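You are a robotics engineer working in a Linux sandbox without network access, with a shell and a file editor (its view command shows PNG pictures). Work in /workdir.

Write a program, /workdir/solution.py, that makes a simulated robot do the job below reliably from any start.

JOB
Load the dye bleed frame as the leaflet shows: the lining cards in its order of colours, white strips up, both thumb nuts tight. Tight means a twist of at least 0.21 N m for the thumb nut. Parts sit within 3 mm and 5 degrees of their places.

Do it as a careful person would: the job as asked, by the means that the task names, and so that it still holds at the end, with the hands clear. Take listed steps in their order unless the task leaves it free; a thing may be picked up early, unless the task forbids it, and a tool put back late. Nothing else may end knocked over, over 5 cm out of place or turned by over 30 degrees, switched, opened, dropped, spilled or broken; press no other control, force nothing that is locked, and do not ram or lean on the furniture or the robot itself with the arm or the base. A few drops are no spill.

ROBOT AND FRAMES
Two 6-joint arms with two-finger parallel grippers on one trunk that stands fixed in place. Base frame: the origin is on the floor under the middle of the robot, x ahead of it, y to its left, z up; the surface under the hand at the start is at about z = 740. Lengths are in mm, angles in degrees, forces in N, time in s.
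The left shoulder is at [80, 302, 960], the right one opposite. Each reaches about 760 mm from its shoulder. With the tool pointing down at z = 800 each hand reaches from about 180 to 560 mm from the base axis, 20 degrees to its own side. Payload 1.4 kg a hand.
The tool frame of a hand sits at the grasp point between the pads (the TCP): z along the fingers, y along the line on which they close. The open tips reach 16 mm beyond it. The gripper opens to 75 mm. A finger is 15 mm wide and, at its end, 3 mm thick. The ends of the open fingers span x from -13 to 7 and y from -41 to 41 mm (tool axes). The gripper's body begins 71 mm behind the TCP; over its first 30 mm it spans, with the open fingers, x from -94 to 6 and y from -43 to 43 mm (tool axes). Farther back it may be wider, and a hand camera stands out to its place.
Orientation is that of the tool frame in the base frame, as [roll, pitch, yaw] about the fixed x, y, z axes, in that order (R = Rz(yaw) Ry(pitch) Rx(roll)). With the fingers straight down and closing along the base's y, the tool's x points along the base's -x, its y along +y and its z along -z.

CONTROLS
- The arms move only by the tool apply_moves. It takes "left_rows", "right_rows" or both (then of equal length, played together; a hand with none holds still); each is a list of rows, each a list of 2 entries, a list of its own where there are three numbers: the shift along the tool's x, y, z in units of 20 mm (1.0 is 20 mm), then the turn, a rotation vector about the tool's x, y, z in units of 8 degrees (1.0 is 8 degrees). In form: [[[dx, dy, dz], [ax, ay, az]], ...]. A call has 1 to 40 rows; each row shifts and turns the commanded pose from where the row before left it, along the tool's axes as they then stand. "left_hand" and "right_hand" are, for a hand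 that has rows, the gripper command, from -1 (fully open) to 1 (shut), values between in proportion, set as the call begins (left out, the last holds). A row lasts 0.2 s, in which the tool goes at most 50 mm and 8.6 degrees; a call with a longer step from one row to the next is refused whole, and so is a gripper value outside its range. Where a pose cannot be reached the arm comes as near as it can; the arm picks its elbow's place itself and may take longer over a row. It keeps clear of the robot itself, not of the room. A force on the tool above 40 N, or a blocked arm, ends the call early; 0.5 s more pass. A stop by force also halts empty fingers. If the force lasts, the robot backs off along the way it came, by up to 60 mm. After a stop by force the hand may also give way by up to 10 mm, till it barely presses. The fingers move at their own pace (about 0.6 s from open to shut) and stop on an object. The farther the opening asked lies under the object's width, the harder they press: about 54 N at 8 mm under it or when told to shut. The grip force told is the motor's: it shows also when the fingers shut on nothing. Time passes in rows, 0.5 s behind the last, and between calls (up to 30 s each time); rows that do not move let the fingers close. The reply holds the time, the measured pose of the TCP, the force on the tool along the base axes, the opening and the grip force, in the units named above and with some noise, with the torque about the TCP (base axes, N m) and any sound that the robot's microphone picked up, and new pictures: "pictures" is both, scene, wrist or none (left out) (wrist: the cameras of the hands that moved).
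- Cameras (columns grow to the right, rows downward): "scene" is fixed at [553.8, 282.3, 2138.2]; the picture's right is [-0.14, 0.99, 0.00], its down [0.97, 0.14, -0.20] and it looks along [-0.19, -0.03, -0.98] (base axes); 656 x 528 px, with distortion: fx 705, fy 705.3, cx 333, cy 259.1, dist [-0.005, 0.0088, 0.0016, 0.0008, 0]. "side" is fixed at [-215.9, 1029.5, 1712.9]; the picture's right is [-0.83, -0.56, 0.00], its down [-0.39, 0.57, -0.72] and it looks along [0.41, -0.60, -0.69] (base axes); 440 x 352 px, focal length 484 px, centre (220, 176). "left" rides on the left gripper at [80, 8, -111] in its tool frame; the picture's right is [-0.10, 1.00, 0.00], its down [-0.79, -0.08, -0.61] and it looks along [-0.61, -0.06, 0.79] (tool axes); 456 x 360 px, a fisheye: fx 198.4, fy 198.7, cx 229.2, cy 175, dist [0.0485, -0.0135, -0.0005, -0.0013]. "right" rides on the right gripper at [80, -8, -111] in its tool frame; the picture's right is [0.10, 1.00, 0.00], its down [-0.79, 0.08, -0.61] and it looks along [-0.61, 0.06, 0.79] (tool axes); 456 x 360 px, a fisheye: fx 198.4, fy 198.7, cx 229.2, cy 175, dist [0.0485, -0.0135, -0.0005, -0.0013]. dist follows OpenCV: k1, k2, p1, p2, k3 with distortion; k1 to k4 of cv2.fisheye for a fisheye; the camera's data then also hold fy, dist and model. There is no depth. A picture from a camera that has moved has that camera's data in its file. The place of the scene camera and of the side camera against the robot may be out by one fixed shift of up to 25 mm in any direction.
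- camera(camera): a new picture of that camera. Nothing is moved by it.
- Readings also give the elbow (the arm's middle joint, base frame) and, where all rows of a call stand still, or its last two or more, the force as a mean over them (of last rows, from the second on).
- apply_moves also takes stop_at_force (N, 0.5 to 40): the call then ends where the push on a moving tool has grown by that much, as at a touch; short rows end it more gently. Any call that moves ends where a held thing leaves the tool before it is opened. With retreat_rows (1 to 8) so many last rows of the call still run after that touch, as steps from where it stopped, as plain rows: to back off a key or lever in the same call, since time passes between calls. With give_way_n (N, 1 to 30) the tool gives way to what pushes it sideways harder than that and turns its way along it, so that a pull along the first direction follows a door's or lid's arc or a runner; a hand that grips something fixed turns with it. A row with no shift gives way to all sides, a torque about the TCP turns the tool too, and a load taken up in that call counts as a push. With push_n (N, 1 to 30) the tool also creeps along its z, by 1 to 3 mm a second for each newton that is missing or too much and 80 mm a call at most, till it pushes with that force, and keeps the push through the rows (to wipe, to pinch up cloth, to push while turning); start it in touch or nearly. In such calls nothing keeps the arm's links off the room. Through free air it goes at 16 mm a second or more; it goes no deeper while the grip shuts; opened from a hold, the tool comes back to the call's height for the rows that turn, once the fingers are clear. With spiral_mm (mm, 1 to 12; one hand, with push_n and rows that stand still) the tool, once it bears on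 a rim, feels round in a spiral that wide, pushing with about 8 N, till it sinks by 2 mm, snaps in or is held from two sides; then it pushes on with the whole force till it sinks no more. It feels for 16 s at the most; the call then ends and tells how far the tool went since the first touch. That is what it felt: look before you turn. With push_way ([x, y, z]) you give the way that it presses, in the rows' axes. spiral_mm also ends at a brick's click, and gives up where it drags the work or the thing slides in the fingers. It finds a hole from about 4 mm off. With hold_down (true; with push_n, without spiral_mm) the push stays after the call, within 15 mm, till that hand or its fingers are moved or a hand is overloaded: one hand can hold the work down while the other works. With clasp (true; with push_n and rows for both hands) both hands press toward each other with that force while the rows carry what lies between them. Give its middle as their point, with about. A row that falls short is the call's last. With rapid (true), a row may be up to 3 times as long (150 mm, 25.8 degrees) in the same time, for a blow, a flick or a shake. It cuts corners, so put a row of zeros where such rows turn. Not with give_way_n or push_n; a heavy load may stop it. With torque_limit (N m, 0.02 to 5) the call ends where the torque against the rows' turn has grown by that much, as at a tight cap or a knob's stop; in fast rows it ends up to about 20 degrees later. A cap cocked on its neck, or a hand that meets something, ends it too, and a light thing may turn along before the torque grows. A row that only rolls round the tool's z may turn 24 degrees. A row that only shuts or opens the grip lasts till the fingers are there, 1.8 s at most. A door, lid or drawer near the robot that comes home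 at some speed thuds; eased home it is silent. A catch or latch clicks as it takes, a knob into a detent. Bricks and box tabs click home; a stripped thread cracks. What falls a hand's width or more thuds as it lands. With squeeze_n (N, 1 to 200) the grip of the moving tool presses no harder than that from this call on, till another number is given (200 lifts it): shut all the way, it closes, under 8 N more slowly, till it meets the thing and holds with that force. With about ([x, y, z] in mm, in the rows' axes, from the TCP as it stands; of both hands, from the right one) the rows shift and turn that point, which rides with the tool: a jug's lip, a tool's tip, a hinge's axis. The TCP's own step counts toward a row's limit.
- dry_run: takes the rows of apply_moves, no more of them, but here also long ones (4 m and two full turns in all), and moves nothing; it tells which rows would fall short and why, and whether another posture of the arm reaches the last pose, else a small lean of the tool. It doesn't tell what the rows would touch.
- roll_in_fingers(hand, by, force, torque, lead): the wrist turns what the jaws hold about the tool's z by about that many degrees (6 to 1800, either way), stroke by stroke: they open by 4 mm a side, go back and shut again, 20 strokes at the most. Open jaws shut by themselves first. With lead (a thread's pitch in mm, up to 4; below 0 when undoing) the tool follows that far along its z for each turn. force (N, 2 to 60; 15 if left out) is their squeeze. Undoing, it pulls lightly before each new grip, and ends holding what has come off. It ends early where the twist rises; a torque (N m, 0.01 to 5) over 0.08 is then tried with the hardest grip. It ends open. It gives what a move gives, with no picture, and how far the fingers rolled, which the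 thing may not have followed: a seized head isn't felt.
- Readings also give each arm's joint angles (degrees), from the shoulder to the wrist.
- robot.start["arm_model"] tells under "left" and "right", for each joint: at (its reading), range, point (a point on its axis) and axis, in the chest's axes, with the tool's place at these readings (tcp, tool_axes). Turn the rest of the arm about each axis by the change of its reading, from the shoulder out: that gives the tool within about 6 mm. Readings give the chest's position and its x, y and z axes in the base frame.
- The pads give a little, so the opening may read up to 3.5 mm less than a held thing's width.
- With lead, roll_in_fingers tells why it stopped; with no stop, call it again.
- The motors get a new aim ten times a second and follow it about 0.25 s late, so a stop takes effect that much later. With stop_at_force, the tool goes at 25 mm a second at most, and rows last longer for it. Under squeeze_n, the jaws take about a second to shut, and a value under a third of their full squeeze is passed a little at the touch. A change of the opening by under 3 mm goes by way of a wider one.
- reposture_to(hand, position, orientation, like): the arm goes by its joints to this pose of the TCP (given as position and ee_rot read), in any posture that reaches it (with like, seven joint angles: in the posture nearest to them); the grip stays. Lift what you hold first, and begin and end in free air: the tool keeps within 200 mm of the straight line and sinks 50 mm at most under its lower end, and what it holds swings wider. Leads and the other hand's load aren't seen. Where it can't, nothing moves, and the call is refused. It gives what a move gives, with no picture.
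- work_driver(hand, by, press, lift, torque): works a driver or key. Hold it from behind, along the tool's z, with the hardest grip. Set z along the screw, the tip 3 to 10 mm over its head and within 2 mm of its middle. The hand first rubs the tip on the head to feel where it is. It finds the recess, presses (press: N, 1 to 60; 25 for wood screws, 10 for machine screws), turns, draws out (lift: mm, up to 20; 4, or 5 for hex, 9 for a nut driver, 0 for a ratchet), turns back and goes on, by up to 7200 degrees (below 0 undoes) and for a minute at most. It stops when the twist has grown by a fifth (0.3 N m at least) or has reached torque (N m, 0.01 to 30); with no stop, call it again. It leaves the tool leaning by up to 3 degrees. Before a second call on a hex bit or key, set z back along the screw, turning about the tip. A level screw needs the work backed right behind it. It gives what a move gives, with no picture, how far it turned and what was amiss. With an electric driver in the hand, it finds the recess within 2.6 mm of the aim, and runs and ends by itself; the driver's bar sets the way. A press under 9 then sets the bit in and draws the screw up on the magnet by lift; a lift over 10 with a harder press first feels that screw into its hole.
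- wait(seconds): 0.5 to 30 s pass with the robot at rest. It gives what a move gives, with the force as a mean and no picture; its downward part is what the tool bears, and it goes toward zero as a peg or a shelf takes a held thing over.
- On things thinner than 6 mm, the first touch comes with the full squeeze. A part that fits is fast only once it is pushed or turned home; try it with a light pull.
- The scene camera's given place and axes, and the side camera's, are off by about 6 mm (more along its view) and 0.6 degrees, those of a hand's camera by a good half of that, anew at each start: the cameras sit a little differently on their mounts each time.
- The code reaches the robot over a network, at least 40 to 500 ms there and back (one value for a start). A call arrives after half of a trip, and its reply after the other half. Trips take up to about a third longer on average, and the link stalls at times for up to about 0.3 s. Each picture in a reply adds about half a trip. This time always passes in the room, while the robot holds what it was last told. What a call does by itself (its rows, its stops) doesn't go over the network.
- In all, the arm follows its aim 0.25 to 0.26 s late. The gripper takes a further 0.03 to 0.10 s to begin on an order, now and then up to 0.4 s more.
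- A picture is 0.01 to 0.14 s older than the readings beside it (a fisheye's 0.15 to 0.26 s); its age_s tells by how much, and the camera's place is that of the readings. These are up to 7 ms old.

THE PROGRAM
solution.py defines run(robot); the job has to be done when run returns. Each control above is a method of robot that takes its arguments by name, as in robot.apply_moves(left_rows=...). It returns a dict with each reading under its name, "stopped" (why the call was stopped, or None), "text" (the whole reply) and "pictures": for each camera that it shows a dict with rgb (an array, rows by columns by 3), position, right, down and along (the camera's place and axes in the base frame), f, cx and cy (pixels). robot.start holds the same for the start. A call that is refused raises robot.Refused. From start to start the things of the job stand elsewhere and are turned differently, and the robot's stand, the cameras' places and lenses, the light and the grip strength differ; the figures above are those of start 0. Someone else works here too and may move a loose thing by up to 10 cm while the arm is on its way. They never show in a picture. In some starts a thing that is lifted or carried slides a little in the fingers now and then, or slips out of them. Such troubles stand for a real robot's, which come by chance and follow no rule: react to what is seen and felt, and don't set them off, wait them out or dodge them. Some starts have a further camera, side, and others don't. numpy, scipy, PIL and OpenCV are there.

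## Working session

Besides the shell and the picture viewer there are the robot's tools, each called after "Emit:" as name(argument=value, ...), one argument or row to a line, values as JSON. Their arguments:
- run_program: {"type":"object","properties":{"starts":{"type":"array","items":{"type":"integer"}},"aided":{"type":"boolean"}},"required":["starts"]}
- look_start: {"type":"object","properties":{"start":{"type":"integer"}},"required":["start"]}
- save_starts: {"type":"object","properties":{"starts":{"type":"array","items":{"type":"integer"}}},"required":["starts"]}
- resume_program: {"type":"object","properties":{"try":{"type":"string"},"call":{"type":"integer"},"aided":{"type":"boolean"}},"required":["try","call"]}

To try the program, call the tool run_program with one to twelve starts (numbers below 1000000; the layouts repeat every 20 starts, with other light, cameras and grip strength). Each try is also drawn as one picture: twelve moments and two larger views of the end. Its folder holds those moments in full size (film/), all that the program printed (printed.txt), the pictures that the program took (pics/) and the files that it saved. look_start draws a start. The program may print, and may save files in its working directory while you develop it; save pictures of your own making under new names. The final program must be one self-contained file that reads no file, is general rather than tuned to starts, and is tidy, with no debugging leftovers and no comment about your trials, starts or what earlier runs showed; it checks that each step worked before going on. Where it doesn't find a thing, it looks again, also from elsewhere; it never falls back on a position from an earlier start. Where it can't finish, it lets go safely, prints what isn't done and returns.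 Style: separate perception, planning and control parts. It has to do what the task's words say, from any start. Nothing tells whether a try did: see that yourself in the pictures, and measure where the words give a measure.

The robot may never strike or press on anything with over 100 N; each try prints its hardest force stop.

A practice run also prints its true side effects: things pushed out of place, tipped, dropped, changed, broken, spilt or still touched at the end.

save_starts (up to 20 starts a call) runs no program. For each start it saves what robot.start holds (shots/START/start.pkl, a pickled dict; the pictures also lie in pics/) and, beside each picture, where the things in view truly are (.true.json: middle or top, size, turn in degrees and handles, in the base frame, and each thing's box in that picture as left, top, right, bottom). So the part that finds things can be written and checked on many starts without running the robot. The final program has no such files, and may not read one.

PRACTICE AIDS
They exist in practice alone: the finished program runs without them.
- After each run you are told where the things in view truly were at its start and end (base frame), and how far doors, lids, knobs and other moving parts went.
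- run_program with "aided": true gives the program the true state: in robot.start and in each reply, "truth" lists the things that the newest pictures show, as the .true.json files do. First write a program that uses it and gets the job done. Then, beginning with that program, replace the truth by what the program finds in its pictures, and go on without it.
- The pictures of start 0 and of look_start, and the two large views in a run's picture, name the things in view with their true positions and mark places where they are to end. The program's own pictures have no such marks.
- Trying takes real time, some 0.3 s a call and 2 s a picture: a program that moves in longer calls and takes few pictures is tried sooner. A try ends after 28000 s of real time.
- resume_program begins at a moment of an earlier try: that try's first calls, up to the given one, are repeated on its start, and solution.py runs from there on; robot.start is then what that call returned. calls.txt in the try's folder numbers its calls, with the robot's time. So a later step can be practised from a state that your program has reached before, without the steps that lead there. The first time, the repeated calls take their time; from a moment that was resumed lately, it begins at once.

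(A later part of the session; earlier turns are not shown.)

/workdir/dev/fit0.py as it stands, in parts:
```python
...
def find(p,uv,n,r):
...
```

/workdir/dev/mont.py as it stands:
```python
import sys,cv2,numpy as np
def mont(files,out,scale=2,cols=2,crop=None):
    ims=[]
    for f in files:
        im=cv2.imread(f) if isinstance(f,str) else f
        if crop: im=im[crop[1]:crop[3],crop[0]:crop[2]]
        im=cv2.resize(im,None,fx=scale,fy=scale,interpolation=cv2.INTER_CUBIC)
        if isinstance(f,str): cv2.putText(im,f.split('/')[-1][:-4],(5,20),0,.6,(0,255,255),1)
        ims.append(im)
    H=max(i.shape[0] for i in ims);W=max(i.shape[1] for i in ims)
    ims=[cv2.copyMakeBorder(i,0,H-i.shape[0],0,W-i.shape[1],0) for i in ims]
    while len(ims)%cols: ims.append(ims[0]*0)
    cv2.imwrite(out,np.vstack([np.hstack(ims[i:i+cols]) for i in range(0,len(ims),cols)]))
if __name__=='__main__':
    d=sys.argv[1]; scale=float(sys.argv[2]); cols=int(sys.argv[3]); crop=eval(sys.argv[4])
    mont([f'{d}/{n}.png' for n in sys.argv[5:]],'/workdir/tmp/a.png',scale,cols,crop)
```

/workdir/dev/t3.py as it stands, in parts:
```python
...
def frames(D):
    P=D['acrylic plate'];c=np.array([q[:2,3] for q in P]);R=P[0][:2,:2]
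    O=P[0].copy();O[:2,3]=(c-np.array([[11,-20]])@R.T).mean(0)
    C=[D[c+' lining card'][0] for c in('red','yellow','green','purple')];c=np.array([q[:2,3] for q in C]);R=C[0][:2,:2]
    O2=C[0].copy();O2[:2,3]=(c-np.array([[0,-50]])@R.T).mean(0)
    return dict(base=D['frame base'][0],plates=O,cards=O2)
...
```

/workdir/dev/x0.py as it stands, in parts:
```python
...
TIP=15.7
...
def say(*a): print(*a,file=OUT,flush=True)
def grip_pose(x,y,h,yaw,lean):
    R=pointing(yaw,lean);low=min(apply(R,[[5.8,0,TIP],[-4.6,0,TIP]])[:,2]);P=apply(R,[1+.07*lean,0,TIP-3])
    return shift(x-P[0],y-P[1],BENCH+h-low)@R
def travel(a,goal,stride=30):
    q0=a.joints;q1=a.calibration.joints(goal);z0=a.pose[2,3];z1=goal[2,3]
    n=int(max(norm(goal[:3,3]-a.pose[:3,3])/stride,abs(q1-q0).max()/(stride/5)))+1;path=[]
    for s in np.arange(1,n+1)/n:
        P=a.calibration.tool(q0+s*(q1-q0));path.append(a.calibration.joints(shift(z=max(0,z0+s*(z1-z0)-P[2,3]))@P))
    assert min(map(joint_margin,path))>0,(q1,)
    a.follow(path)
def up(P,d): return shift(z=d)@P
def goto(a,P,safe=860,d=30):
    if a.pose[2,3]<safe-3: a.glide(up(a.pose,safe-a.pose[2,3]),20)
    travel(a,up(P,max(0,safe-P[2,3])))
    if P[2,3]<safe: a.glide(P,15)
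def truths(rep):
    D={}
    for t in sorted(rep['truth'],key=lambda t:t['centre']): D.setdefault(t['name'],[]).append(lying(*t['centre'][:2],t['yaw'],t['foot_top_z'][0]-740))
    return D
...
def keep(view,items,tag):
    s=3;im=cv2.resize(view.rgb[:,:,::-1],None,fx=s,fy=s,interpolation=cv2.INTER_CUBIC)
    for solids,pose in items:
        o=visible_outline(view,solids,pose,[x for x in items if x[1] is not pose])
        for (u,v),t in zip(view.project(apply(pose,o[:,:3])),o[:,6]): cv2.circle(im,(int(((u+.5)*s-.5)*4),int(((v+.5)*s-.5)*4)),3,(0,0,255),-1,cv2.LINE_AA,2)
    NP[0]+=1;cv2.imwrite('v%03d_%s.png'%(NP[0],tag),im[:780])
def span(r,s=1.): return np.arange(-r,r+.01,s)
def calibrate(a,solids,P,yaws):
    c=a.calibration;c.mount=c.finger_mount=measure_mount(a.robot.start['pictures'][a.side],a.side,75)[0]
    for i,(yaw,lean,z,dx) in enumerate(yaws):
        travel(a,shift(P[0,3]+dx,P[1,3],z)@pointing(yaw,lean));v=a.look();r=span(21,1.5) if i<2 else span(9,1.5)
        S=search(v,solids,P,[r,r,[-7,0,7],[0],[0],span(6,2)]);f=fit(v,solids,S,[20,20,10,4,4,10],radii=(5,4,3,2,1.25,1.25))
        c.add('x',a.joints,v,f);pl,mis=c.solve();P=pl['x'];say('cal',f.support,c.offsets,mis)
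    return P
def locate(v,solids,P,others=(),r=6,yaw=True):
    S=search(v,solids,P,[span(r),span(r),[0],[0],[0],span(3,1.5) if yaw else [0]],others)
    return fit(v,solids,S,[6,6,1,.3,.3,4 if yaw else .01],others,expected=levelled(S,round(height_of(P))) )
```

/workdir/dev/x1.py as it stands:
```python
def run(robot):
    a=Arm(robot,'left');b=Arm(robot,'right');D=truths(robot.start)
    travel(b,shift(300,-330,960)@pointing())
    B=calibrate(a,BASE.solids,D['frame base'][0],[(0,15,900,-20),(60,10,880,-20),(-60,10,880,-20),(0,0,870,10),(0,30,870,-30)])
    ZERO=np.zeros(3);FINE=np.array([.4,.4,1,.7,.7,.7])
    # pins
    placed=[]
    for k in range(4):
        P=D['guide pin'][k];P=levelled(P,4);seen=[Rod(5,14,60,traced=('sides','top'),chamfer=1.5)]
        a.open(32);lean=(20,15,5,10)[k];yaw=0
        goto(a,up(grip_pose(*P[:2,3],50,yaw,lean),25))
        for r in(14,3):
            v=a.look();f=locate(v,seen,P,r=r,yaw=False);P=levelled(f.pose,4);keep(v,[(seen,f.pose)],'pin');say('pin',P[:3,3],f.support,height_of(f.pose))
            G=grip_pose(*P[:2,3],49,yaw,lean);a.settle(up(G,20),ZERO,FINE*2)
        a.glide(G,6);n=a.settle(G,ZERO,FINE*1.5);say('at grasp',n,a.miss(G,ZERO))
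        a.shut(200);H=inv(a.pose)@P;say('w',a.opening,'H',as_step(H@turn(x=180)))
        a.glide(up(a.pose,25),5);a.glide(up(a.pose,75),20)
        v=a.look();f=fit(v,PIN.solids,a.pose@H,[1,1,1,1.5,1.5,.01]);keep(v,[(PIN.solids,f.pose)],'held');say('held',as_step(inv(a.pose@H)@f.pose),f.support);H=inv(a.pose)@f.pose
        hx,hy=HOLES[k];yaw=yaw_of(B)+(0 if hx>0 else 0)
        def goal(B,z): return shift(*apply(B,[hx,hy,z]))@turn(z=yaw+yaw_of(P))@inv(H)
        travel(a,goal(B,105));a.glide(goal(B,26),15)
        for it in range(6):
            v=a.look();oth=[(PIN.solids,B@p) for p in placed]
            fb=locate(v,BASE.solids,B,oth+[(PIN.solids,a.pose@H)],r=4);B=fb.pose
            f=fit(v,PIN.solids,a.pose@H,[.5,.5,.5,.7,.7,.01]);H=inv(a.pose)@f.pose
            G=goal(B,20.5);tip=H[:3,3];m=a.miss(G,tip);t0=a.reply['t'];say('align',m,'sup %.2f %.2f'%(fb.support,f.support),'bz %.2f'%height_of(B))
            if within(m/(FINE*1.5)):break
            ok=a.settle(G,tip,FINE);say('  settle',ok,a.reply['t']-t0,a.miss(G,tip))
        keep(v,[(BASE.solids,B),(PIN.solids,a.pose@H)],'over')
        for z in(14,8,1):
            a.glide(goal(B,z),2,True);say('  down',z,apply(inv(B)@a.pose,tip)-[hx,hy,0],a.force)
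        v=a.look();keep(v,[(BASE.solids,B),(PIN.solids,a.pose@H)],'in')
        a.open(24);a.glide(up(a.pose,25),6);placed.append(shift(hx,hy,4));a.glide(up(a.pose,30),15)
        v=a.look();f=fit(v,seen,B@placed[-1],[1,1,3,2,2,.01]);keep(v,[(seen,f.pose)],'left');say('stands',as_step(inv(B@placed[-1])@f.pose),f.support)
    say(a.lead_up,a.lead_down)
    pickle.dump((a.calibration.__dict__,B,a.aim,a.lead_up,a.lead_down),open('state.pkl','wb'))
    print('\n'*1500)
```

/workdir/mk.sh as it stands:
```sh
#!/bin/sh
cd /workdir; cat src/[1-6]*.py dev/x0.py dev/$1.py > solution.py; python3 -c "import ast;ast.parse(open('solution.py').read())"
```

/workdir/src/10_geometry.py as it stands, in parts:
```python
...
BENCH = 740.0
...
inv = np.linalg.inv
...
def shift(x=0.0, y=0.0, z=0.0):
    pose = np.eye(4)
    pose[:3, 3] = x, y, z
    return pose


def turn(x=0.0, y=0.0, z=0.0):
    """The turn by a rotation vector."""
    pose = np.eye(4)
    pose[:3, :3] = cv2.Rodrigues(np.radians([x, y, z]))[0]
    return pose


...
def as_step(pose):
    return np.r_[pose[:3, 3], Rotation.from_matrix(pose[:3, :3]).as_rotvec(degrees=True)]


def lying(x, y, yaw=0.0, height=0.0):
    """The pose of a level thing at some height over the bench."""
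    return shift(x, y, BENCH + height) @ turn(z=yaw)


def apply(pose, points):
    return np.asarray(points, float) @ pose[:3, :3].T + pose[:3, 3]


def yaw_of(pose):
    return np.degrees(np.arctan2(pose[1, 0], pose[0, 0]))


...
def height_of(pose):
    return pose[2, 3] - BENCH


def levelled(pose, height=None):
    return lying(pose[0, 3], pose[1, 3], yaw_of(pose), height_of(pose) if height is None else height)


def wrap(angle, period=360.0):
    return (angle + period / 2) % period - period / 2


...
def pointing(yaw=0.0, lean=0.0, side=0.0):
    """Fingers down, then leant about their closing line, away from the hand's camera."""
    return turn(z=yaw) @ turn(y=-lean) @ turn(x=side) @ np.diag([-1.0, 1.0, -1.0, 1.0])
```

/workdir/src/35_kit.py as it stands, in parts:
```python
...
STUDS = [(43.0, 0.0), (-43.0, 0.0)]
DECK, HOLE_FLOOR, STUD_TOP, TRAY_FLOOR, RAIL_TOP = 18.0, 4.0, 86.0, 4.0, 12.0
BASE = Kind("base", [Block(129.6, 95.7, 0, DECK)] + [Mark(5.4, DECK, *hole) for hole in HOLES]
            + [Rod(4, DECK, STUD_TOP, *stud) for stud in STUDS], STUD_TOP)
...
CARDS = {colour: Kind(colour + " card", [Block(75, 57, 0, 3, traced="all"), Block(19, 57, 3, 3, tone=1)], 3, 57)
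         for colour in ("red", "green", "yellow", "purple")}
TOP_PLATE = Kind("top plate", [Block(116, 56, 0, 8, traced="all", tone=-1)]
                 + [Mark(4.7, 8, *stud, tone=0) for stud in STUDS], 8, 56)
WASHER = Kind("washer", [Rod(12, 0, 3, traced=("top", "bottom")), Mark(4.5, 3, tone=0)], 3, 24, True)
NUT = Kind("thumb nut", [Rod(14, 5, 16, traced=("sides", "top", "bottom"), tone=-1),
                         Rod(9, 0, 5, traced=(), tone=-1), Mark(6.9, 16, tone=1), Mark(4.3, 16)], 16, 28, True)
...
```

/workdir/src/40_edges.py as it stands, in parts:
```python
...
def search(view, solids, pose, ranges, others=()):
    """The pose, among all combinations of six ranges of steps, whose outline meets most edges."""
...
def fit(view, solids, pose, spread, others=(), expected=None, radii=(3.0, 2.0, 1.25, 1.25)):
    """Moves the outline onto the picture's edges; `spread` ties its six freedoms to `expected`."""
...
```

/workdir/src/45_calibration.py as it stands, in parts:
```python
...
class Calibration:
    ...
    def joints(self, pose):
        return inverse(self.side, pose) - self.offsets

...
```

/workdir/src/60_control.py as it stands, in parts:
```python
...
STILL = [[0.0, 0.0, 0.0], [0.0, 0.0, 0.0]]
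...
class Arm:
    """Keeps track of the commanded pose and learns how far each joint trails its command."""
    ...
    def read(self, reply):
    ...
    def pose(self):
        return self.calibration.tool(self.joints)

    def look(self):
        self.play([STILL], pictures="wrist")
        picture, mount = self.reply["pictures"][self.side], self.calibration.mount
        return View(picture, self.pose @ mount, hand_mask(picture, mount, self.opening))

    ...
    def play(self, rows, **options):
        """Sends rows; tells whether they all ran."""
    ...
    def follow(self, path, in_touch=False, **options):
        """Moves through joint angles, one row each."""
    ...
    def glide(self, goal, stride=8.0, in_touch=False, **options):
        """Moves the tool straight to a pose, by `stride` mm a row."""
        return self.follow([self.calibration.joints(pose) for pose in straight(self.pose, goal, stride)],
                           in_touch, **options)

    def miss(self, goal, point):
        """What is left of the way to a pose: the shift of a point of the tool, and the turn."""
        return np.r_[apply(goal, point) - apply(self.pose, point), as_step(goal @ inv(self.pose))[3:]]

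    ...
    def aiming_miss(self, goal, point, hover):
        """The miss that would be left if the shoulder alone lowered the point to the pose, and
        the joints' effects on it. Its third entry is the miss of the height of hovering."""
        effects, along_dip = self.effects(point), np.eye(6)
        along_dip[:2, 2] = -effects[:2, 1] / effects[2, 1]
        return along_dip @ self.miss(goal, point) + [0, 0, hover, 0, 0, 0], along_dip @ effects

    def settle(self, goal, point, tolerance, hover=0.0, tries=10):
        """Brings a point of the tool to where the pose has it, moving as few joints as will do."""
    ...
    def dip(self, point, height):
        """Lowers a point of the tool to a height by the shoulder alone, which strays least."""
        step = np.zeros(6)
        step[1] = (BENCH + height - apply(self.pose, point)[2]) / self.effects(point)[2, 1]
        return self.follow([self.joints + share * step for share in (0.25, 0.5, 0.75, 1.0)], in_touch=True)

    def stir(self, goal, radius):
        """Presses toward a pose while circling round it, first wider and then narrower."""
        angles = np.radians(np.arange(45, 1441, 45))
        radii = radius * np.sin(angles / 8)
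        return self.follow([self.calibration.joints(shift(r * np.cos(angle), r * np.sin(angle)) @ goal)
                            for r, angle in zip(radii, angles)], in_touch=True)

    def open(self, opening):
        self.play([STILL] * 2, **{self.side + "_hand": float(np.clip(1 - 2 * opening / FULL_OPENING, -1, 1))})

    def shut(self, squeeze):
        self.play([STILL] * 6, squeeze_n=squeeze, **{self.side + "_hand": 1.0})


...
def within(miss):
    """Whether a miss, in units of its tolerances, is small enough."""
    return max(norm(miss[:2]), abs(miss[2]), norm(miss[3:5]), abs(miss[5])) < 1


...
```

```bash
cd /workdir && cat > dev/x4.py <<'EOF'
import os
ZERO=np.zeros(3);FINE=np.array([.55,.55,2,1.5,1.5,1.]);LOOSE=np.array([1,1,1.5,1.5,1.5,1.5])
def tipz(a): return min(apply(a.pose,[[5.8,0,TIP],[-4.6,0,TIP]])[:,2])-BENCH
def pick(a,kind,P,yaw,lean,tip,squeeze,touch=False,r0=12,tag=''):
    h=height_of(P);a.open(min(75,kind.width+14))
    goto(a,up(grip_pose(*P[:2,3],h+tip,yaw,lean),40),850)
    for r in(r0,3):
        v=a.look();f=locate(v,kind.solids,P,r=r,yaw=not kind.is_round);dy=wrap(yaw_of(f.pose)-yaw_of(P));yaw+=dy;P=levelled(f.pose,h);say(kind.name,P[:3,3],yaw_of(P),'sup %.2f z %.2f'%(f.support,height_of(f.pose)))
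        G=grip_pose(*P[:2,3],h+tip,yaw,lean);a.glide(up(G,18),8)
    keep(v,[(kind.solids,f.pose)],'see'+tag)
    a.glide(up(G,4),5);n=a.settle(G,ZERO,LOOSE,4)
    if touch: a.dip(ZERO,height_of(G)-3.5)
    else: a.dip(ZERO,height_of(G))
    say('at grasp',n,a.miss(G,ZERO),'tip %.2f'%tipz(a),a.force)
    a.shut(squeeze);a.play([STILL]*6);H=inv(a.pose)@P;say('w',a.opening,a.reply['left_grip_force'],'tip %.2f'%tipz(a),a.reply['text'][-200:].replace('\n',' '))
    a.glide(up(a.pose,15),4);a.glide(up(a.pose,45),15)
    v=a.look();f=fit(v,kind.solids,a.pose@H,[2,2,2,3,5,.01 if kind.is_round else 3],radii=(6,5,4,3,2,1.25));keep(v,[(kind.solids,f.pose)],'held'+tag);say('held',as_step(inv(a.pose@H)@f.pose),f.support,a.opening)
    return inv(a.pose)@f.pose
def put(a,kind,H,T):
    G=T@inv(H);goto(a,up(G,25),830);a.glide(up(G,4),5);a.settle(G,H[:3,3],LOOSE,4);a.dip(H[:3,3],height_of(T)-1.5)
    say('put',as_step(inv(T)@a.pose@H));a.open(min(75,kind.width+12));a.glide(up(a.pose,40),8)
    v=a.look();f=locate(v,kind.solids,T,yaw=not kind.is_round);keep(v,[(kind.solids,f.pose)],'put');say('lies',as_step(inv(T)@f.pose),f.support);return levelled(f.pose,height_of(T))
def enter(a,kind,H,B,x,y,yaw,z,depth,others=()):
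    def goal(B,z): return B@shift(x,y,z)@turn(z=yaw)@inv(H)
    goto(a,goal(B,z+20),870)
    for attempt in range(6):
        a.glide(goal(B,z+3.5),5)
        for it in range(5):
            v=a.look();f=fit(v,kind.solids,a.pose@H,[.7,.7,.7,1,1,.01 if kind.is_round else 1],[(BASE.solids,B)]);H=inv(a.pose)@f.pose
            fb=locate(v,BASE.solids,B,list(others)+[(kind.solids,a.pose@H)],r=4);B=fb.pose
            G=goal(B,z);tip=H[:3,3];m=a.aiming_miss(G,tip,3)[0];t0=a.reply['t'];say('align',m,'sup %.2f %.2f'%(fb.support,f.support),'bz %.2f'%height_of(B))
            if within(m/(FINE*1.4)):break
            ok=a.settle(G,tip,FINE,3);say('  settle',ok,'%.1f'%(a.reply['t']-t0),a.aiming_miss(G,tip,3)[0])
        keep(v,[(BASE.solids,B),(kind.solids,a.pose@H)],'over')
        where=lambda:apply(inv(B)@a.pose,tip)-[x,y,z]
        a.dip(tip,z+height_of(B)-3.5);say('  dipped',where(),a.force)
        a.glide(goal(B,z-depth),1.5,True);say('  down',where(),a.force)
        if where()[2]>-depth/2.5:
            a.stir(goal(B,z-depth),4);say('  stirred',where(),a.force)
        v=a.look();keep(v,[(BASE.solids,B),(kind.solids,a.pose@H)],'in')
        if where()[2]<-depth/2.5 or kind is NUT:break
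    return H,B
def run(robot):
    N=int(os.getcwd().split('start')[-1])//20
    a=Arm(robot,'left');b=Arm(robot,'right');D=truths(robot.start)
    travel(b,shift(220,-360,960)@pointing())
    B=calibrate(a,BASE.solids,D['frame base'][0],[(0,15,900,-20),(60,10,880,-20),(-60,10,880,-20),(0,0,870,10),(0,30,870,-30)])
    try:
      if N==0:
        for col,sq,lean,free in(('green',3,10,(430,190)),('yellow',8,20,(430,190)),('purple',25,25,None)):
            K=CARDS[col];P=levelled(D[col+' lining card'][0],12);H=pick(a,K,P,yaw_of(P),lean,-2,sq,tag=col)
            if free:
                T=put(a,K,H,lying(500,110,-50));H=pick(a,K,T,yaw_of(T),lean,0,sq,True,5,tag='flat')
            put(a,K,H,P)
      if N in(1,2):
        P=lying(438,139);H=pick(a,NUT,P,-10,8 if N==1 else 0,7,200)
        yaw=yaw_of(B@inv(H))
        H,B=enter(a,NUT,H,B,-43,0,wrap(60-yaw_of(B@inv(H))+180),STUD_TOP,6)
        pickle.dump((a.calibration.__dict__,B,H,a.aim,a.lead_up,a.lead_down),open('state.pkl','wb'))
        axis=B@shift(-43,0,0);tip=H[:3,3]
        def zed(): return apply(inv(axis)@a.pose,tip)
        if N==2:
            for k in range(8):
                r=robot.roll_in_fingers(hand='left',by=360,force=15,lead=1.25,torque=.25);a.read(r);say('roll',zed(),r['t'],r['text'].split('\n')[-1][-400:]);v=a.look();keep(v,[(BASE.solids,B)],'roll')
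        else:
            N0=levelled(a.pose@H);z=zed()[2];y0=yaw_of(inv(axis)@N0)
            def at(z,ang): return axis@shift(z=z)@turn(z=y0+ang)@inv(H)
            for k in range(24):
                for part in range(3):
                    a.follow([a.calibration.joints(at(z-3,-ang)) for ang in part*40+np.arange(5,41,5.)],True)
                    say('stroke',k,zed(),'twist',a.miss(at(z,-40-part*40),tip)[3:],a.force,a.moment,a.reply['text'][a.reply['text'].find('chest axes')+70:].replace('\n',' ')[:200],a.opening)
                if abs(a.miss(at(z,-120),tip)[5])>6: break
                z1=zed()[2];a.glide(at(z1,-120),3,True);a.open(40)
                a.follow([a.calibration.joints(at(z1,-ang)) for ang in np.arange(113,-1,-7.)]+[a.calibration.joints(at(z1,0))])
                v=a.look();S=search(v,NUT.solids,axis@shift(z=z1),[[0],[0],span(6,.5),[0],[0],[0]]);f=fit(v,NUT.solids,S,[1,1,3,3,3,.01]);say('  nut',as_step(inv(axis)@f.pose),f.support)
                if k%4==0: keep(v,[(NUT.solids,f.pose),(BASE.solids,B)],'turn')
                z=(inv(axis)@f.pose)[2,3];a.settle(at(z,0),tip,LOOSE,tries=4);a.shut(200)
            a.open(45)
        a.glide(up(a.pose,30),6)
      if N==3:
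        H=pick(a,TOP_PLATE,lying(511,-54,-87,12),-87,30,0,200)
        H,B=enter(a,TOP_PLATE,H,B,0,0,0,STUD_TOP,8)
        a.glide(B@shift(z=30)@inv(H),4,True);say('low',as_step(inv(B)@a.pose@H));a.open(70);a.glide(up(a.pose,80),8)
      if N in(3,4):
        for k in range(2):
            P=levelled(D['brass washer'][k],12);H=pick(a,WASHER,P,0,15,-1.5,200)
            H,B=enter(a,WASHER,H,B,STUDS[k][0],0,wrap(0-yaw_of(B@inv(H))+180),STUD_TOP,8,[(TOP_PLATE.solids,B@shift(z=18))]*(N==3))
            a.open(38);a.glide(up(a.pose,40),8);keep(a.look(),[],'left')
    except Exception:
        import traceback;say(traceback.format_exc())
    say(a.lead_up,a.lead_down);print('\n'*1500)
EOF
./mk.sh x4
```

```text
(no output)
```

Emit:
run_program(
  starts=[0,20,40,60],
  aided=true,
)

```text
start 0: the program ran to its end; ended at 221 s after 166 calls; force stops 0; side effects: none; picture: runs/013_start0/film.png
truly, at the start (base frame, mm): frame base middle [488.0, 318.0, 783.0], turned -13.0 degrees; red lining card middle [415.0, -114.0, 753.0], turned -87.0 degrees; acrylic plate middle [337.0, 470.0, 755.0], turned -69.0 degrees; green lining card middle [309.0, -9.0, 753.0], turned -87.0 degrees; acrylic plate middle [298.0, 573.0, 755.0], turned -69.0 degrees; yellow lining card middle [409.0, -4.0, 753.0], turned -87.0 degrees; acrylic plate middle [431.0, 506.0, 755.0], turned -69.0 degrees; acrylic plate middle [524.0, 541.0, 755.0], turned -69.0 degrees; purple lining card middle [315.0, -119.0, 753.0], turned -87.0 degrees; guide pin middle [322.0, 250.0, 774.0], turned -94.0 degrees; guide pin middle [320.0, 206.0, 774.0], turned -94.0 degrees; guide pin middle [317.0, 162.0, 774.0], turned -94.0 degrees; acrylic plate middle [392.0, 609.0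, 755.0], turned -69.0 degrees; guide pin middle [314.0, 118.0, 774.0], turned -94.0 degrees; brass washer middle [273.0, 217.0, 753.0], turned -94.0 degrees; brass washer middle [270.0, 157.0, 753.0], turned -94.0 degrees
truly, at the end (base frame, mm): frame base middle [488.0, 318.0, 783.0], turned -13.0 degrees; red lining card middle [415.0, -114.0, 753.0], turned -87.0 degrees; acrylic plate middle [337.0, 470.0, 755.0], turned -69.0 degrees; green lining card middle [297.0, 19.0, 753.0], turned -87.0 degrees; acrylic plate middle [298.0, 573.0, 755.0], turned -69.0 degrees; yellow lining card middle [407.0, -10.0, 753.0], turned -88.0 degrees; acrylic plate middle [431.0, 506.0, 755.0], turned -69.0 degrees; acrylic plate middle [524.0, 541.0, 755.0], turned -69.0 degrees; purple lining card middle [315.0, -123.0, 753.0], turned -87.0 degrees; guide pin middle [322.0, 250.0, 774.0], turned -94.0 degrees; guide pin middle [320.0, 206.0, 774.0], turned -94.0 degrees; guide pin middle [317.0, 162.0, 774.0], turned -94.0 degrees; acrylic plate middle [392.0, 609.0, 755.0], turned -69.0 degrees; guide pin middle [314.0, 118.0, 774.0], turned -94.0 degrees; brass washer middle [273.0, 217.0, 753.0], turned -94.0 degrees; brass washer middle [270.0, 157.0, 753.0], turned -94.0 degrees

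start 20: the program ran to its end; ended at 406 s after 223 calls; force stops 0; side effects: none; picture: runs/013_start20/film.png
truly, at the start (base frame, mm): frame base middle [488.0, 318.0, 783.0], turned -13.0 degrees; red lining card middle [415.0, -114.0, 753.0], turned -87.0 degrees; acrylic plate middle [337.0, 470.0, 755.0], turned -69.0 degrees; green lining card middle [309.0, -9.0, 753.0], turned -87.0 degrees; acrylic plate middle [298.0, 573.0, 755.0], turned -69.0 degrees; yellow lining card middle [409.0, -4.0, 753.0], turned -87.0 degrees; acrylic plate middle [431.0, 506.0, 755.0], turned -69.0 degrees; acrylic plate middle [524.0, 541.0, 755.0], turned -69.0 degrees; purple lining card middle [315.0, -119.0, 753.0], turned -87.0 degrees; guide pin middle [322.0, 250.0, 774.0], turned -94.0 degrees; guide pin middle [320.0, 206.0, 774.0], turned -94.0 degrees; guide pin middle [317.0, 162.0, 774.0], turned -94.0 degrees; acrylic plate middle [392.0, 609.0, 755.0], turned -69.0 degrees; guide pin middle [314.0, 118.0, 774.0], turned -94.0 degrees; brass washer middle [273.0, 217.0, 753.0], turned -94.0 degrees; brass washer middle [270.0, 157.0, 753.0], turned -94.0 degrees
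truly, at the end (base frame, mm): frame base middle [487.0, 318.0, 783.0], turned -20.0 degrees; red lining card middle [415.0, -114.0, 753.0], turned -87.0 degrees; acrylic plate middle [337.0, 470.0, 755.0], turned -69.0 degrees; green lining card middle [309.0, -9.0, 753.0], turned -87.0 degrees; acrylic plate middle [298.0, 573.0, 755.0], turned -69.0 degrees; yellow lining card middle [409.0, -4.0, 753.0], turned -87.0 degrees; acrylic plate middle [431.0, 506.0, 755.0], turned -69.0 degrees; acrylic plate middle [524.0, 541.0, 755.0], turned -69.0 degrees; purple lining card middle [315.0, -119.0, 753.0], turned -87.0 degrees; guide pin middle [322.0, 250.0, 774.0], turned -94.0 degrees; guide pin middle [320.0, 206.0, 774.0], turned -94.0 degrees; guide pin middle [317.0, 162.0, 774.0], turned -94.0 degrees; acrylic plate middle [392.0, 609.0, 755.0], turned -69.0 degrees; guide pin middle [314.0, 118.0, 774.0], turned -94.0 degrees; brass washer middle [273.0, 217.0, 753.0], turned -94.0 degrees; brass washer middle [270.0, 157.0, 753.0], turned -94.0 degrees

start 40: the program ran to its end; ended at 430 s after 57 calls; force stops 0; side effects: bp base is still touched; bp nut0 is still touched; picture: runs/013_start40/film.png
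truly, at the start (base frame, mm): frame base middle [488.0, 318.0, 783.0], turned -13.0 degrees; red lining card middle [415.0, -114.0, 753.0], turned -87.0 degrees; acrylic plate middle [337.0, 470.0, 755.0], turned -69.0 degrees; green lining card middle [309.0, -9.0, 753.0], turned -87.0 degrees; acrylic plate middle [298.0, 573.0, 755.0], turned -69.0 degrees; yellow lining card middle [409.0, -4.0, 753.0], turned -87.0 degrees; acrylic plate middle [431.0, 506.0, 755.0], turned -69.0 degrees; acrylic plate middle [524.0, 541.0, 755.0], turned -69.0 degrees; purple lining card middle [315.0, -119.0, 753.0], turned -87.0 degrees; guide pin middle [322.0, 250.0, 774.0], turned -94.0 degrees; guide pin middle [320.0, 206.0, 774.0], turned -94.0 degrees; guide pin middle [317.0, 162.0, 774.0], turned -94.0 degrees; acrylic plate middle [392.0, 609.0, 755.0], turned -69.0 degrees; guide pin middle [314.0, 118.0, 774.0], turned -94.0 degrees; brass washer middle [273.0, 217.0, 753.0], turned -94.0 degrees; brass washer middle [270.0, 157.0, 753.0], turned -94.0 degrees
truly, at the end (base frame, mm): frame base middle [468.0, 297.0, 783.0], turned -84.0 degrees; red lining card middle [415.0, -114.0, 753.0], turned -87.0 degrees; acrylic plate middle [337.0, 470.0, 755.0], turned -69.0 degrees; green lining card middle [309.0, -9.0, 753.0], turned -87.0 degrees; acrylic plate middle [298.0, 573.0, 755.0], turned -69.0 degrees; yellow lining card middle [409.0, -4.0, 753.0], turned -87.0 degrees; acrylic plate middle [431.0, 506.0, 755.0], turned -69.0 degrees; acrylic plate middle [524.0, 541.0, 755.0], turned -69.0 degrees; purple lining card middle [315.0, -119.0, 753.0], turned -87.0 degrees; guide pin middle [322.0, 250.0, 774.0], turned -94.0 degrees; guide pin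 middle [320.0, 206.0, 774.0], turned -94.0 degrees; guide pin middle [317.0, 162.0, 774.0], turned -94.0 degrees; acrylic plate middle [392.0, 609.0, 755.0], turned -69.0 degrees; guide pin middle [314.0, 118.0, 774.0], turned -94.0 degrees; brass washer middle [273.0, 217.0, 753.0], turned -94.0 degrees; brass washer middle [270.0, 157.0, 753.0], turned -94.0 degrees

start 60: the program ran to its end; ended at 26 s after 12 calls; force stops 0; side effects: none; picture: runs/013_start60/film.png
truly, at the start (base frame, mm): frame base middle [488.0, 318.0, 783.0], turned -13.0 degrees; red lining card middle [415.0, -114.0, 753.0], turned -87.0 degrees; acrylic plate middle [337.0, 470.0, 755.0], turned -69.0 degrees; green lining card middle [309.0, -9.0, 753.0], turned -87.0 degrees; acrylic plate middle [298.0, 573.0, 755.0], turned -69.0 degrees; yellow lining card middle [409.0, -4.0, 753.0], turned -87.0 degrees; acrylic plate middle [431.0, 506.0, 755.0], turned -69.0 degrees; acrylic plate middle [524.0, 541.0, 755.0], turned -69.0 degrees; purple lining card middle [315.0, -119.0, 753.0], turned -87.0 degrees; guide pin middle [322.0, 250.0, 774.0], turned -94.0 degrees; guide pin middle [320.0, 206.0, 774.0], turned -94.0 degrees; guide pin middle [317.0, 162.0, 774.0], turned -94.0 degrees; acrylic plate middle [392.0, 609.0, 755.0], turned -69.0 degrees; guide pin middle [314.0, 118.0, 774.0], turned -94.0 degrees; brass washer middle [273.0, 217.0, 753.0], turned -94.0 degrees; brass washer middle [270.0, 157.0, 753.0], turned -94.0 degrees
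truly, at the end (base frame, mm): frame base middle [488.0, 318.0, 783.0], turned -13.0 degrees; red lining card middle [415.0, -114.0, 753.0], turned -87.0 degrees; acrylic plate middle [337.0, 470.0, 755.0], turned -69.0 degrees; green lining card middle [309.0, -9.0, 753.0], turned -87.0 degrees; acrylic plate middle [298.0, 573.0, 755.0], turned -69.0 degrees; yellow lining card middle [409.0, -4.0, 753.0], turned -87.0 degrees; acrylic plate middle [431.0, 506.0, 755.0], turned -69.0 degrees; acrylic plate middle [524.0, 541.0, 755.0], turned -69.0 degrees; purple lining card middle [315.0, -119.0, 753.0], turned -87.0 degrees; guide pin middle [322.0, 250.0, 774.0], turned -94.0 degrees; guide pin middle [320.0, 206.0, 774.0], turned -94.0 degrees; guide pin middle [317.0, 162.0, 774.0], turned -94.0 degrees; acrylic plate middle [392.0, 609.0, 755.0], turned -69.0 degrees; guide pin middle [314.0, 118.0, 774.0], turned -94.0 degrees; brass washer middle [273.0, 217.0, 753.0], turned -94.0 degrees; brass washer middle [270.0, 157.0, 753.0], turned -94.0 degrees
```

```bash
cd /workdir && tail -n +6 runs/013_start0/out.txt | cut -c1-130; tail -n 8 runs/013_start60/out.txt | cut -c1-200; tail -n +6 runs/013_start40/out.txt | sed 's/t: [0-9.]* left_pos.*chest axes//' | cut -c1-520
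```

```text
green card [309.95  -5.58 752.  ] -86.65347203895794 sup 0.80 z 13.49
green card [310.84  -4.76 752.  ] -86.15264184818655 sup 0.76 z 13.63
at grasp True [ 0.81  0.3   0.77 -0.08  0.03  0.22] tip 9.24 [-1.4  1.4  1. ]
w 56.8 4.4 tip 7.54 2] right_elbow: [20.9, -288.8, 1217.0] left joints allow a turn about the tool's z of: [80.0, -160.0] chest po
held [ 1.13 -1.39  2.07 -2.12 -0.34 -0.59] 0.8074534161490683 56.8
put [-0.02  0.91  7.75 -0.13  0.08  0.14]
lies [ 1.09 -0.04  2.01 -0.19 -0.12  0.25] 0.8017241379310345
green card [500.82 111.01 740.  ] -49.53739100595964 sup 0.79 z 1.22
green card [501.17 111.42 740.  ] -49.51341592136748 sup 0.85 z 1.11
at grasp True [-0.22 -0.06 -0.94 -0.37  0.15  0.08] tip 0.95 [ 1.4 -0.2  3.7]
w 56.7 4.6 tip 0.73 2] right_elbow: [20.9, -288.8, 1217.0] left joints allow a turn about the tool's z of: [90.0, -140.0] chest po
held [ 0.16 -0.44  0.81 -0.06  0.08 -0.08] 0.8103448275862069 56.7
put [ 2.65  1.38  4.27 -0.21  0.98 -0.03]
lies [-2.32 -4.26  0.24  0.   -0.02  0.63] 0.2413793103448276
yellow card [411.27   0.66 752.  ] -86.45449871748914 sup 0.64 z 12.81
yellow card [411.28   1.47 752.  ] -86.41127820933576 sup 0.72 z 12.97
at grasp True [-0.35  2.19 -3.09 -0.55 -0.    0.26] tip 13.09 [-1.7  1.1 -0.3]
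w 56.6 7.4 tip 11.69 2] right_elbow: [20.9, -288.8, 1217.0] left joints allow a turn about the tool's z of: [70.0, -170.0] chest p
held [ 1.94  0.31  2.19  0.51 -0.55 -0.25] 0.888235294117647 56.6
put [ 1.95 -1.64  3.16 -0.32  0.68 -0.22]
lies [ 1.66 -1.42  1.79 -0.15  0.06  0.14] 0.8793103448275862
yellow card [500.13 108.84 740.  ] -49.769999218676006 sup 0.86 z 0.67
yellow card [499.93 108.87 740.  ] -49.69184377197419 sup 0.84 z 0.73
at grasp True [ 0.9   2.72 -1.   -0.46 -0.65  0.02] tip 1.01 [-0.6  0.9  2.2]
w 56.6 7.1 tip 0.90 2] right_elbow: [20.9, -288.8, 1217.0] left joints allow a turn about the tool's z of: [90.0, -140.0] chest po
held [ 1.22 -3.22  0.95 -0.27 -0.23 -0.34] 0.8238636363636364 56.6
put [ 1.31 -0.12  1.92  0.33  0.04 -0.14]
lies [ 4.16 -0.88  0.79 -0.05  0.03 -0.11] 0.6896551724137931
purple card [ 317.77 -115.28  752.  ] -86.53603030970758 sup 0.82 z 15.15
purple card [ 317.96 -116.18  752.  ] -85.91576763678904 sup 0.77 z 14.11
at grasp True [-0.92 -0.35 -0.28 -0.47  0.33 -0.18] tip 10.27 [-1.7  1.3  0.5]
w 56.0 20.3 tip 10.28 2] right_elbow: [20.9, -288.8, 1217.0] left joints allow a turn about the tool's z of: [90.0, -150.0] chest 
held [-0.2   0.85  3.63  0.31 -0.68 -0.17] 0.8726114649681529 56.0
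put [ 1.75  1.77  3.71  0.19  0.04 -0.13]
lies [ 1.86  2.32  3.93 -0.17 -0.5   0.33] 0.8060344827586207
[0.14 1.21 0.64 0.36 0.3  0.2 ] [-0.26 -0.46 -0.37 -0.41 -0.26 -0.35]
    travel(a,up(P,max(0,safe-P[2,3])))
    ~~~~~~^^^^^^^^^^^^^^^^^^^^^^^^^^^^
  File "solution.py", line 741, in travel
    assert min(map(joint_margin,path))>0,(q1,)
           ^^^^^^^^^^^^^^^^^^^^^^^^^^^^^
AssertionError: (array([ 34.25,  70.59,  24.69,  65.7 ,  64.39, -47.43]),)

[0.21 0.69 0.45 0.22 0.28 0.28] [-0.22 -0.86 -0.54 -0.44 -0.25 -0.28]
thumb nut [439.8  148.04 740.  ] -8.829187057330807e-09 sup 0.86 z 1.32
thumb nut [439.67 148.58 740.  ] -5.42253883180096e-07 sup 0.86 z 1.59
at grasp True [-0.41  0.79 -1.09 -0.25 -0.04  0.05] tip 8.09 [-0.7 -0.3  0.5]
w 26.4 54.0 tip 7.46 ] right_elbow: [20.1, -288.0, 1216.9] left joints allow a turn about the tool's z of: [130.0, -110.0] chest position: [0.1, -0.2, 960.1] chest axes: [[1.0, 0.0, 0.0], [0.0, 1.0, 0.0], [0.0, 0.0, 1.0]]
held [-0.5  -0.8   1.18 -0.35  0.16 -0.  ] 0.8947368421052632 26.4
align [ 2.53 -0.24  0.45 -0.03  0.02 -0.01] sup 0.94 0.76 bz -0.40
  settle True 3.0 [ 0.42  0.37  0.29  0.16  0.41 -0.93]
align [-0.24  0.86  0.57  0.22  0.52 -1.01] sup 0.94 0.64 bz -0.05
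  settle True 1.0 [-0.08  0.02  0.63 -0.09  0.56 -0.61]
align [ 0.05  0.26  0.71 -0.03  0.68 -0.65] sup 0.96 0.75 bz 0.01
  dipped [-0.39 -0.61 -3.  ] [-0.1 -0.2  1.1]
  down [-0.1  -0.67 -6.69] [-1.7  0.1  0.3]
roll [-0.32 -0.81 64.46] 104.8 strokes: 4
roll [-3.27  0.71 49.46] 139.6 strokes: 4
roll [-2.42  0.71 37.26] 172.4 strokes: 4
roll [-1.09  2.16 26.54] 204.7 strokes: 4
roll [ 1.55  3.5  26.31] 257.4 strokes: 5
roll [-3.22 13.72 17.56] 326.7 strokes: 5
roll [-1.18 13.34 13.01] 376.3 stopped: the twist at the wrist rose to the torque asked for
roll [-1.42 38.65 15.16] 426.0 stopped: the twist at the wrist rose to the torque asked for
[0.21 0.71 0.41 0.33 0.27 0.29] [-0.2  -0.93 -0.66 -0.35 -0.25 -0.25]
```

```bash
cd /workdir && tail -n +6 runs/013_start20/out.txt | cut -c1-170 | awk 'NR<34 || /nut/ || NR>70'; ls runs/013_start0 runs/013_start20 | grep ^v | tr '\n' ' '
```

```text
thumb nut [438.61 145.62 740.  ] 2.140653390900658e-06 sup 0.86 z 1.69
thumb nut [439.7  147.42 740.  ] 3.032111844801252e-06 sup 0.83 z 1.63
at grasp True [ 0.81  0.68  0.63 -0.05 -0.3  -0.05] tip 6.39 [-1.6  0.4 -0.6]
w 26.5 53.9 tip 5.69  right_elbow: [23.9, -289.9, 1218.0] left joints allow a turn about the tool's z of: [130.0, -100.0] chest position: [-0.0, -0.3, 960.2] chest axes: 
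held [ 0.05 -1.17  1.46 -0.05  0.61 -0.  ] 0.863013698630137 26.5
align [ 1.91  1.24  0.68 -0.01  0.26  0.26] sup 0.99 0.88 bz -0.31
  settle True 2.0 [-0.49 -0.11  0.92 -0.39  0.8   0.4 ]
align [-0.49 -0.02  0.84 -0.31  0.52  0.39] sup 0.95 0.88 bz -0.19
  dipped [-0.91 -1.64 -2.94] [-0.5 -0.5  0.2]
  down [-0.74 -0.35 -6.06] [0.9 0.2 0.4]
stroke 0 [-0.51 -1.93 79.6 ] twist [-0.   -0.26 -0.26] [-0.5  0.1  1.8] [-0.03 -0.06  0.01]  26.5
stroke 0 [-0.64 -1.42 79.96] twist [-0.08 -0.09 -0.29] [ 3.2 -0.5  1. ] [ 0.12 -0.05  0.05]  26.5
stroke 0 [-0.34 -0.34 79.52] twist [-0.05  0.11 -0.27] [ 1.7 -0.5  0.5] [ 0.14 -0.04  0.09]  26.5
  nut [-0.72 -0.16 79.87 -0.67  0.05 -0.  ] 0.8571428571428571
stroke 1 [ 1.13 -0.93 80.22] twist [-0.04  0.36 -0.13] [-2.1 -0.3  0.3] [0.13 0.03 0.03]  26.1
stroke 1 [ 1.4  -1.15 80.15] twist [ 0.17  0.35 -0.47] [2.6 0.5 1.4] [0.08 0.01 0.06]  26.1
stroke 1 [ 1.13 -1.92 79.97] twist [ 0.43  0.3  -0.35] [3.  1.  3.9] [-0.08  0.09  0.01]  26.1
  nut [-0.52 -0.15 79.55 -0.84 -0.45 -0.  ] 0.8571428571428571
stroke 2 [-0.   -1.52 79.36] twist [ 0.31 -0.25 -0.32] [-1.3 -0.4  1.1] [-0.02  0.06  0.07]  26.1
stroke 2 [-0.14 -1.07 79.54] twist [ 0.11 -0.16 -0.26] [ 1.8 -0.2  1.8] [ 0.15 -0.06  0.07]  26.1
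stroke 2 [ 0.14 -0.91 79.61] twist [ 0.12  0.22 -0.17] [5.  0.1 1.3] [0.14 0.27 0.01]  26.1
  nut [-0.64 -0.15 78.8  -0.86 -0.04 -0.  ] 0.8648648648648649
stroke 3 [ 0.02 -1.35 79.08] twist [ 0.15 -0.1  -0.43] [-2.1 -0.8  1.1] [ 0.12 -0.07  0.05]  26.5
stroke 3 [ 0.01 -1.29 79.16] twist [-0.02  0.11 -0.59] [3.8 0.7 1.5] [0.08 0.14 0.04]  26.1
stroke 3 [ 0.23 -1.12 79.12] twist [-0.08 -0.01 -0.46] [1.1 0.4 1.3] [ 0.04 -0.05  0.04]  26.1
  nut [-0.66 -0.36 79.03 -0.93  0.15  0.  ] 0.8482142857142857
stroke 4 [-0.29 -1.4  79.06] twist [ 0.37 -0.13 -0.1 ] [-3.2 -1.7  1.3] [ 0.21 -0.08  0.07]  26.5
stroke 4 [-0.26 -0.99 78.84] twist [ 0.11 -0.16 -0.36] [ 0.4 -0.2  1.8] [-0.03 -0.08  0.05]  26.5
stroke 4 [-0.1  -0.88 79.  ] twist [ 0.17  0.13 -0.25] [ 2.7 -0.5  1.6] [0.13 0.1  0.03]  26.5
  nut [-0.78 -0.06 78.42 -0.74 -0.5   0.  ] 0.8660714285714286
stroke 5 [ 0.15 -1.51 79.46] twist [ 0.37 -0.14 -0.  ] [-1.3 -0.1  1.5] [0.07 0.04 0.02]  26.1
stroke 5 [-0.01 -1.08 79.43] twist [ 0.23 -0.1  -0.34] [ 1.5 -0.8  2.8] [0.09 0.1  0.05]  26.1
stroke 5 [-0.04 -0.19 79.21] twist [ 0.04  0.18 -0.57] [ 2.3 -0.4  3.3] [0.09 0.11 0.07] , 1.0]] 26.1
  nut [-0.8  -0.26 77.82 -0.61 -0.13 -0.  ] 0.8303571428571429
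  nut [-0.9  -0.38 77.93 -0.89  0.19 -0.  ] 0.8482142857142857
  nut [-0.68 -0.17 77.01 -0.57  0.4  -0.  ] 0.8392857142857143
  nut [-0.69 -0.23 76.67 -0.95 -0.05  0.  ] 0.8532110091743119
  nut [-0.67 -0.28 76.35 -0.38  0.05  0.  ] 0.875
  nut [-0.86 -0.11 75.85 -0.5   0.01 -0.  ] 0.8482142857142857
  nut [-0.56 -0.18 75.51 -0.68 -0.35 -0.  ] 0.8571428571428571
  nut [-0.7  -0.13 75.06 -0.62 -0.18  0.  ] 0.8571428571428571
  nut [-0.82  0.03 74.52 -0.48  0.45  0.  ] 0.8660714285714286
  nut [-0.46 -0.   74.05 -0.85  0.02 -0.  ] 0.8482142857142857
stroke 15 [-0.22 -1.63 73.22] twist [-0.04 -0.18 -0.16] [-4.3 -0.7  1.7] [ 0.05 -0.01  0.05]  26.1
stroke 15 [-0.48 -0.34 73.78] twist [-0.08 -0.09 -0.49] [ 3.2 -0.7  0.8] [ 0.17 -0.03  0.08]  26.1
stroke 15 [ 0.14 -0.57 73.31] twist [ 0.09  0.09 -0.56] [2.9 0.3 1.5] [0.08 0.31 0.06]  26.1
  nut [-0.47 -0.13 73.73 -1.21 -0.33  0.  ] 0.8214285714285714
stroke 16 [-0.58 -0.67 72.29] twist [ 0.18 -0.21 -0.13] [-4.5 -0.7  0.1] [ 0.23 -0.19  0.04]  26.1
stroke 16 [-0.71 -0.49 72.45] twist [ 0.17  0.02 -0.16] [2.4 0.1 2.2] [0.09 0.1  0.07]  26.1
stroke 16 [-0.18 -0.59 72.4 ] twist [ 0.23  0.06 -0.54] [ 2.8 -0.2  0.2] [0.14 0.23 0.07]  26.1
  nut [-0.9  -0.05 73.23 -0.57  0.62  0.  ] 0.8214285714285714
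stroke 17 [ 0.57 -1.   72.6 ] twist [ 0.15 -0.11 -0.13] [-2.4 -0.1  0.3] [0.   0.   0.05]  26.1
stroke 17 [ 0.71 -1.06 72.86] twist [ 0.11  0.17 -0.57] [2.  0.4 3.3] [0.03 0.13 0.05]  26.1
stroke 17 [ 0.87 -1.3  72.58] twist [ 0.4   0.21 -1.74] [ 2.2 -0.4  2.8] [0.02 0.24 0.31]  26.1
  nut [-1.05 -0.35 73.04 -0.66  0.4   0.  ] 0.8482142857142857
stroke 18 [ 2.25  0.23 72.08] twist [ 0.18  0.45 -3.3 ] [-0.4 -1.1  0.4] [0.11 0.11 0.49]  26.1
stroke 18 [ 1.84  0.26 72.09] twist [ 0.33  0.39 -5.75] [2.8 0.2 0.2] [-0.11 -0.01  0.92]  26.1
stroke 18 [ 7.58 -5.33 72.13] twist [ 1.37  1.32 -2.02] [ 1.  -2.2 -0.4] [ 0.   -0.06  0.42]  24.2
  nut [-0.98  1.92 73.32 -1.34  0.28 -0.  ] 0.8392857142857143
stroke 19 [ 5.42  4.49 73.86] twist [-0.18  1.29 -3.9 ] [-3.  -0.3  1.8] [ 0.02 -0.09  0.55]  26.1
stroke 19 [22.42 -0.4  76.51] twist [ 0.95  4.85 -0.41] [0.2 0.5 0.4] [-0.01 -0.02 -0.05] d in row 8 (left hand): the held thing left the tool; the commanded pose is now 
stroke 19 [16.83 -4.23 75.67] twist [1.13 3.21 0.61] [ 3.  -2.7  1.1] [-0.01 -0.05  0.03]  0.0
  nut [-1.43  1.55 73.68 -1.73 -0.24  0.  ] 0.822429906542056
stroke 20 [-7.6  -3.54 72.26] twist [ 0.6  -1.53 -3.85] [0.1 0.2 0.5] [-0.06  0.04  0.57]  26.1
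stroke 20 [-27.03   7.27  76.23] twist [-2.8  -4.98 -1.82] [-0.2 -0.1  0.8] [ 0.02  0.03 -0.01] d in row 8 (left hand): the held thing left the tool; the commanded pose i
stroke 20 [-26.63   7.42  76.22] twist [ -4.37  -3.88 -41.57] [-0.4  0.9 -0.2] [ 0.   -0.01 -0.01] d in row 1 (left hand): the held thing left the tool; the commanded pos
[0.28 0.67 0.38 0.19 0.31 0.37] [-0.16 -0.86 -0.59 -0.38 -0.23 -0.2 ]
v001_seegreen.png v002_heldgreen.png v003_put.png v004_seeflat.png v005_heldflat.png v006_put.png v007_seeyellow.png v008_heldyellow.png v009_put.png v010_seeflat.png v011_heldflat.png v012_put.png v013_seepurple.png v014_heldpurple.png v015_put.png v001_see.png v002_held.png v003_over.png v004_in.png v005_turn.png v006_turn.png v007_turn.png v008_turn.png v009_turn.png 
```

```bash
cd /workdir && python3 dev/mont.py runs/013_start0 0.42 3 "(100,0,1300,780)" v001_seegreen v002_heldgreen v003_put v005_heldflat v006_put v007_seeyellow; grep -i -c "crack" runs/013_start20/calls.txt; head -c 600 runs/013_start20/calls.txt; tail -n 3 runs/013_start20/calls.txt | cut -c1-400
```

```text
0
1 3.2 s apply_moves
2 5.7 s apply_moves
3 6.5 s apply_moves
4 9.7 s apply_moves
5 10.5 s apply_moves
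6 15.7 s apply_moves
7 16.5 s apply_moves
8 19.5 s apply_moves
9 20.3 s apply_moves
10 23.3 s apply_moves
11 24.1 s apply_moves
12 25.9 s apply_moves
13 27.9 s apply_moves
14 29.3 s apply_moves
15 30.1 s apply_moves
16 31.4 s apply_moves
17 32.2 s apply_moves
18 33.0 s apply_moves
19 34.3 s apply_moves
20 35.3 s apply_moves
21 36.7 s apply_moves
22 38.7 s apply_moves
23 40.5 s apply_moves
24 41.9 s apply_moves
25 43.3 s apply_moves
26 44.1 s apply_moves
27 45.4 s apply_moves
28 48.8 s apply_mov221 402.7 s apply_moves
222 404.1 s apply_moves
223 405.9 s apply_moves
```

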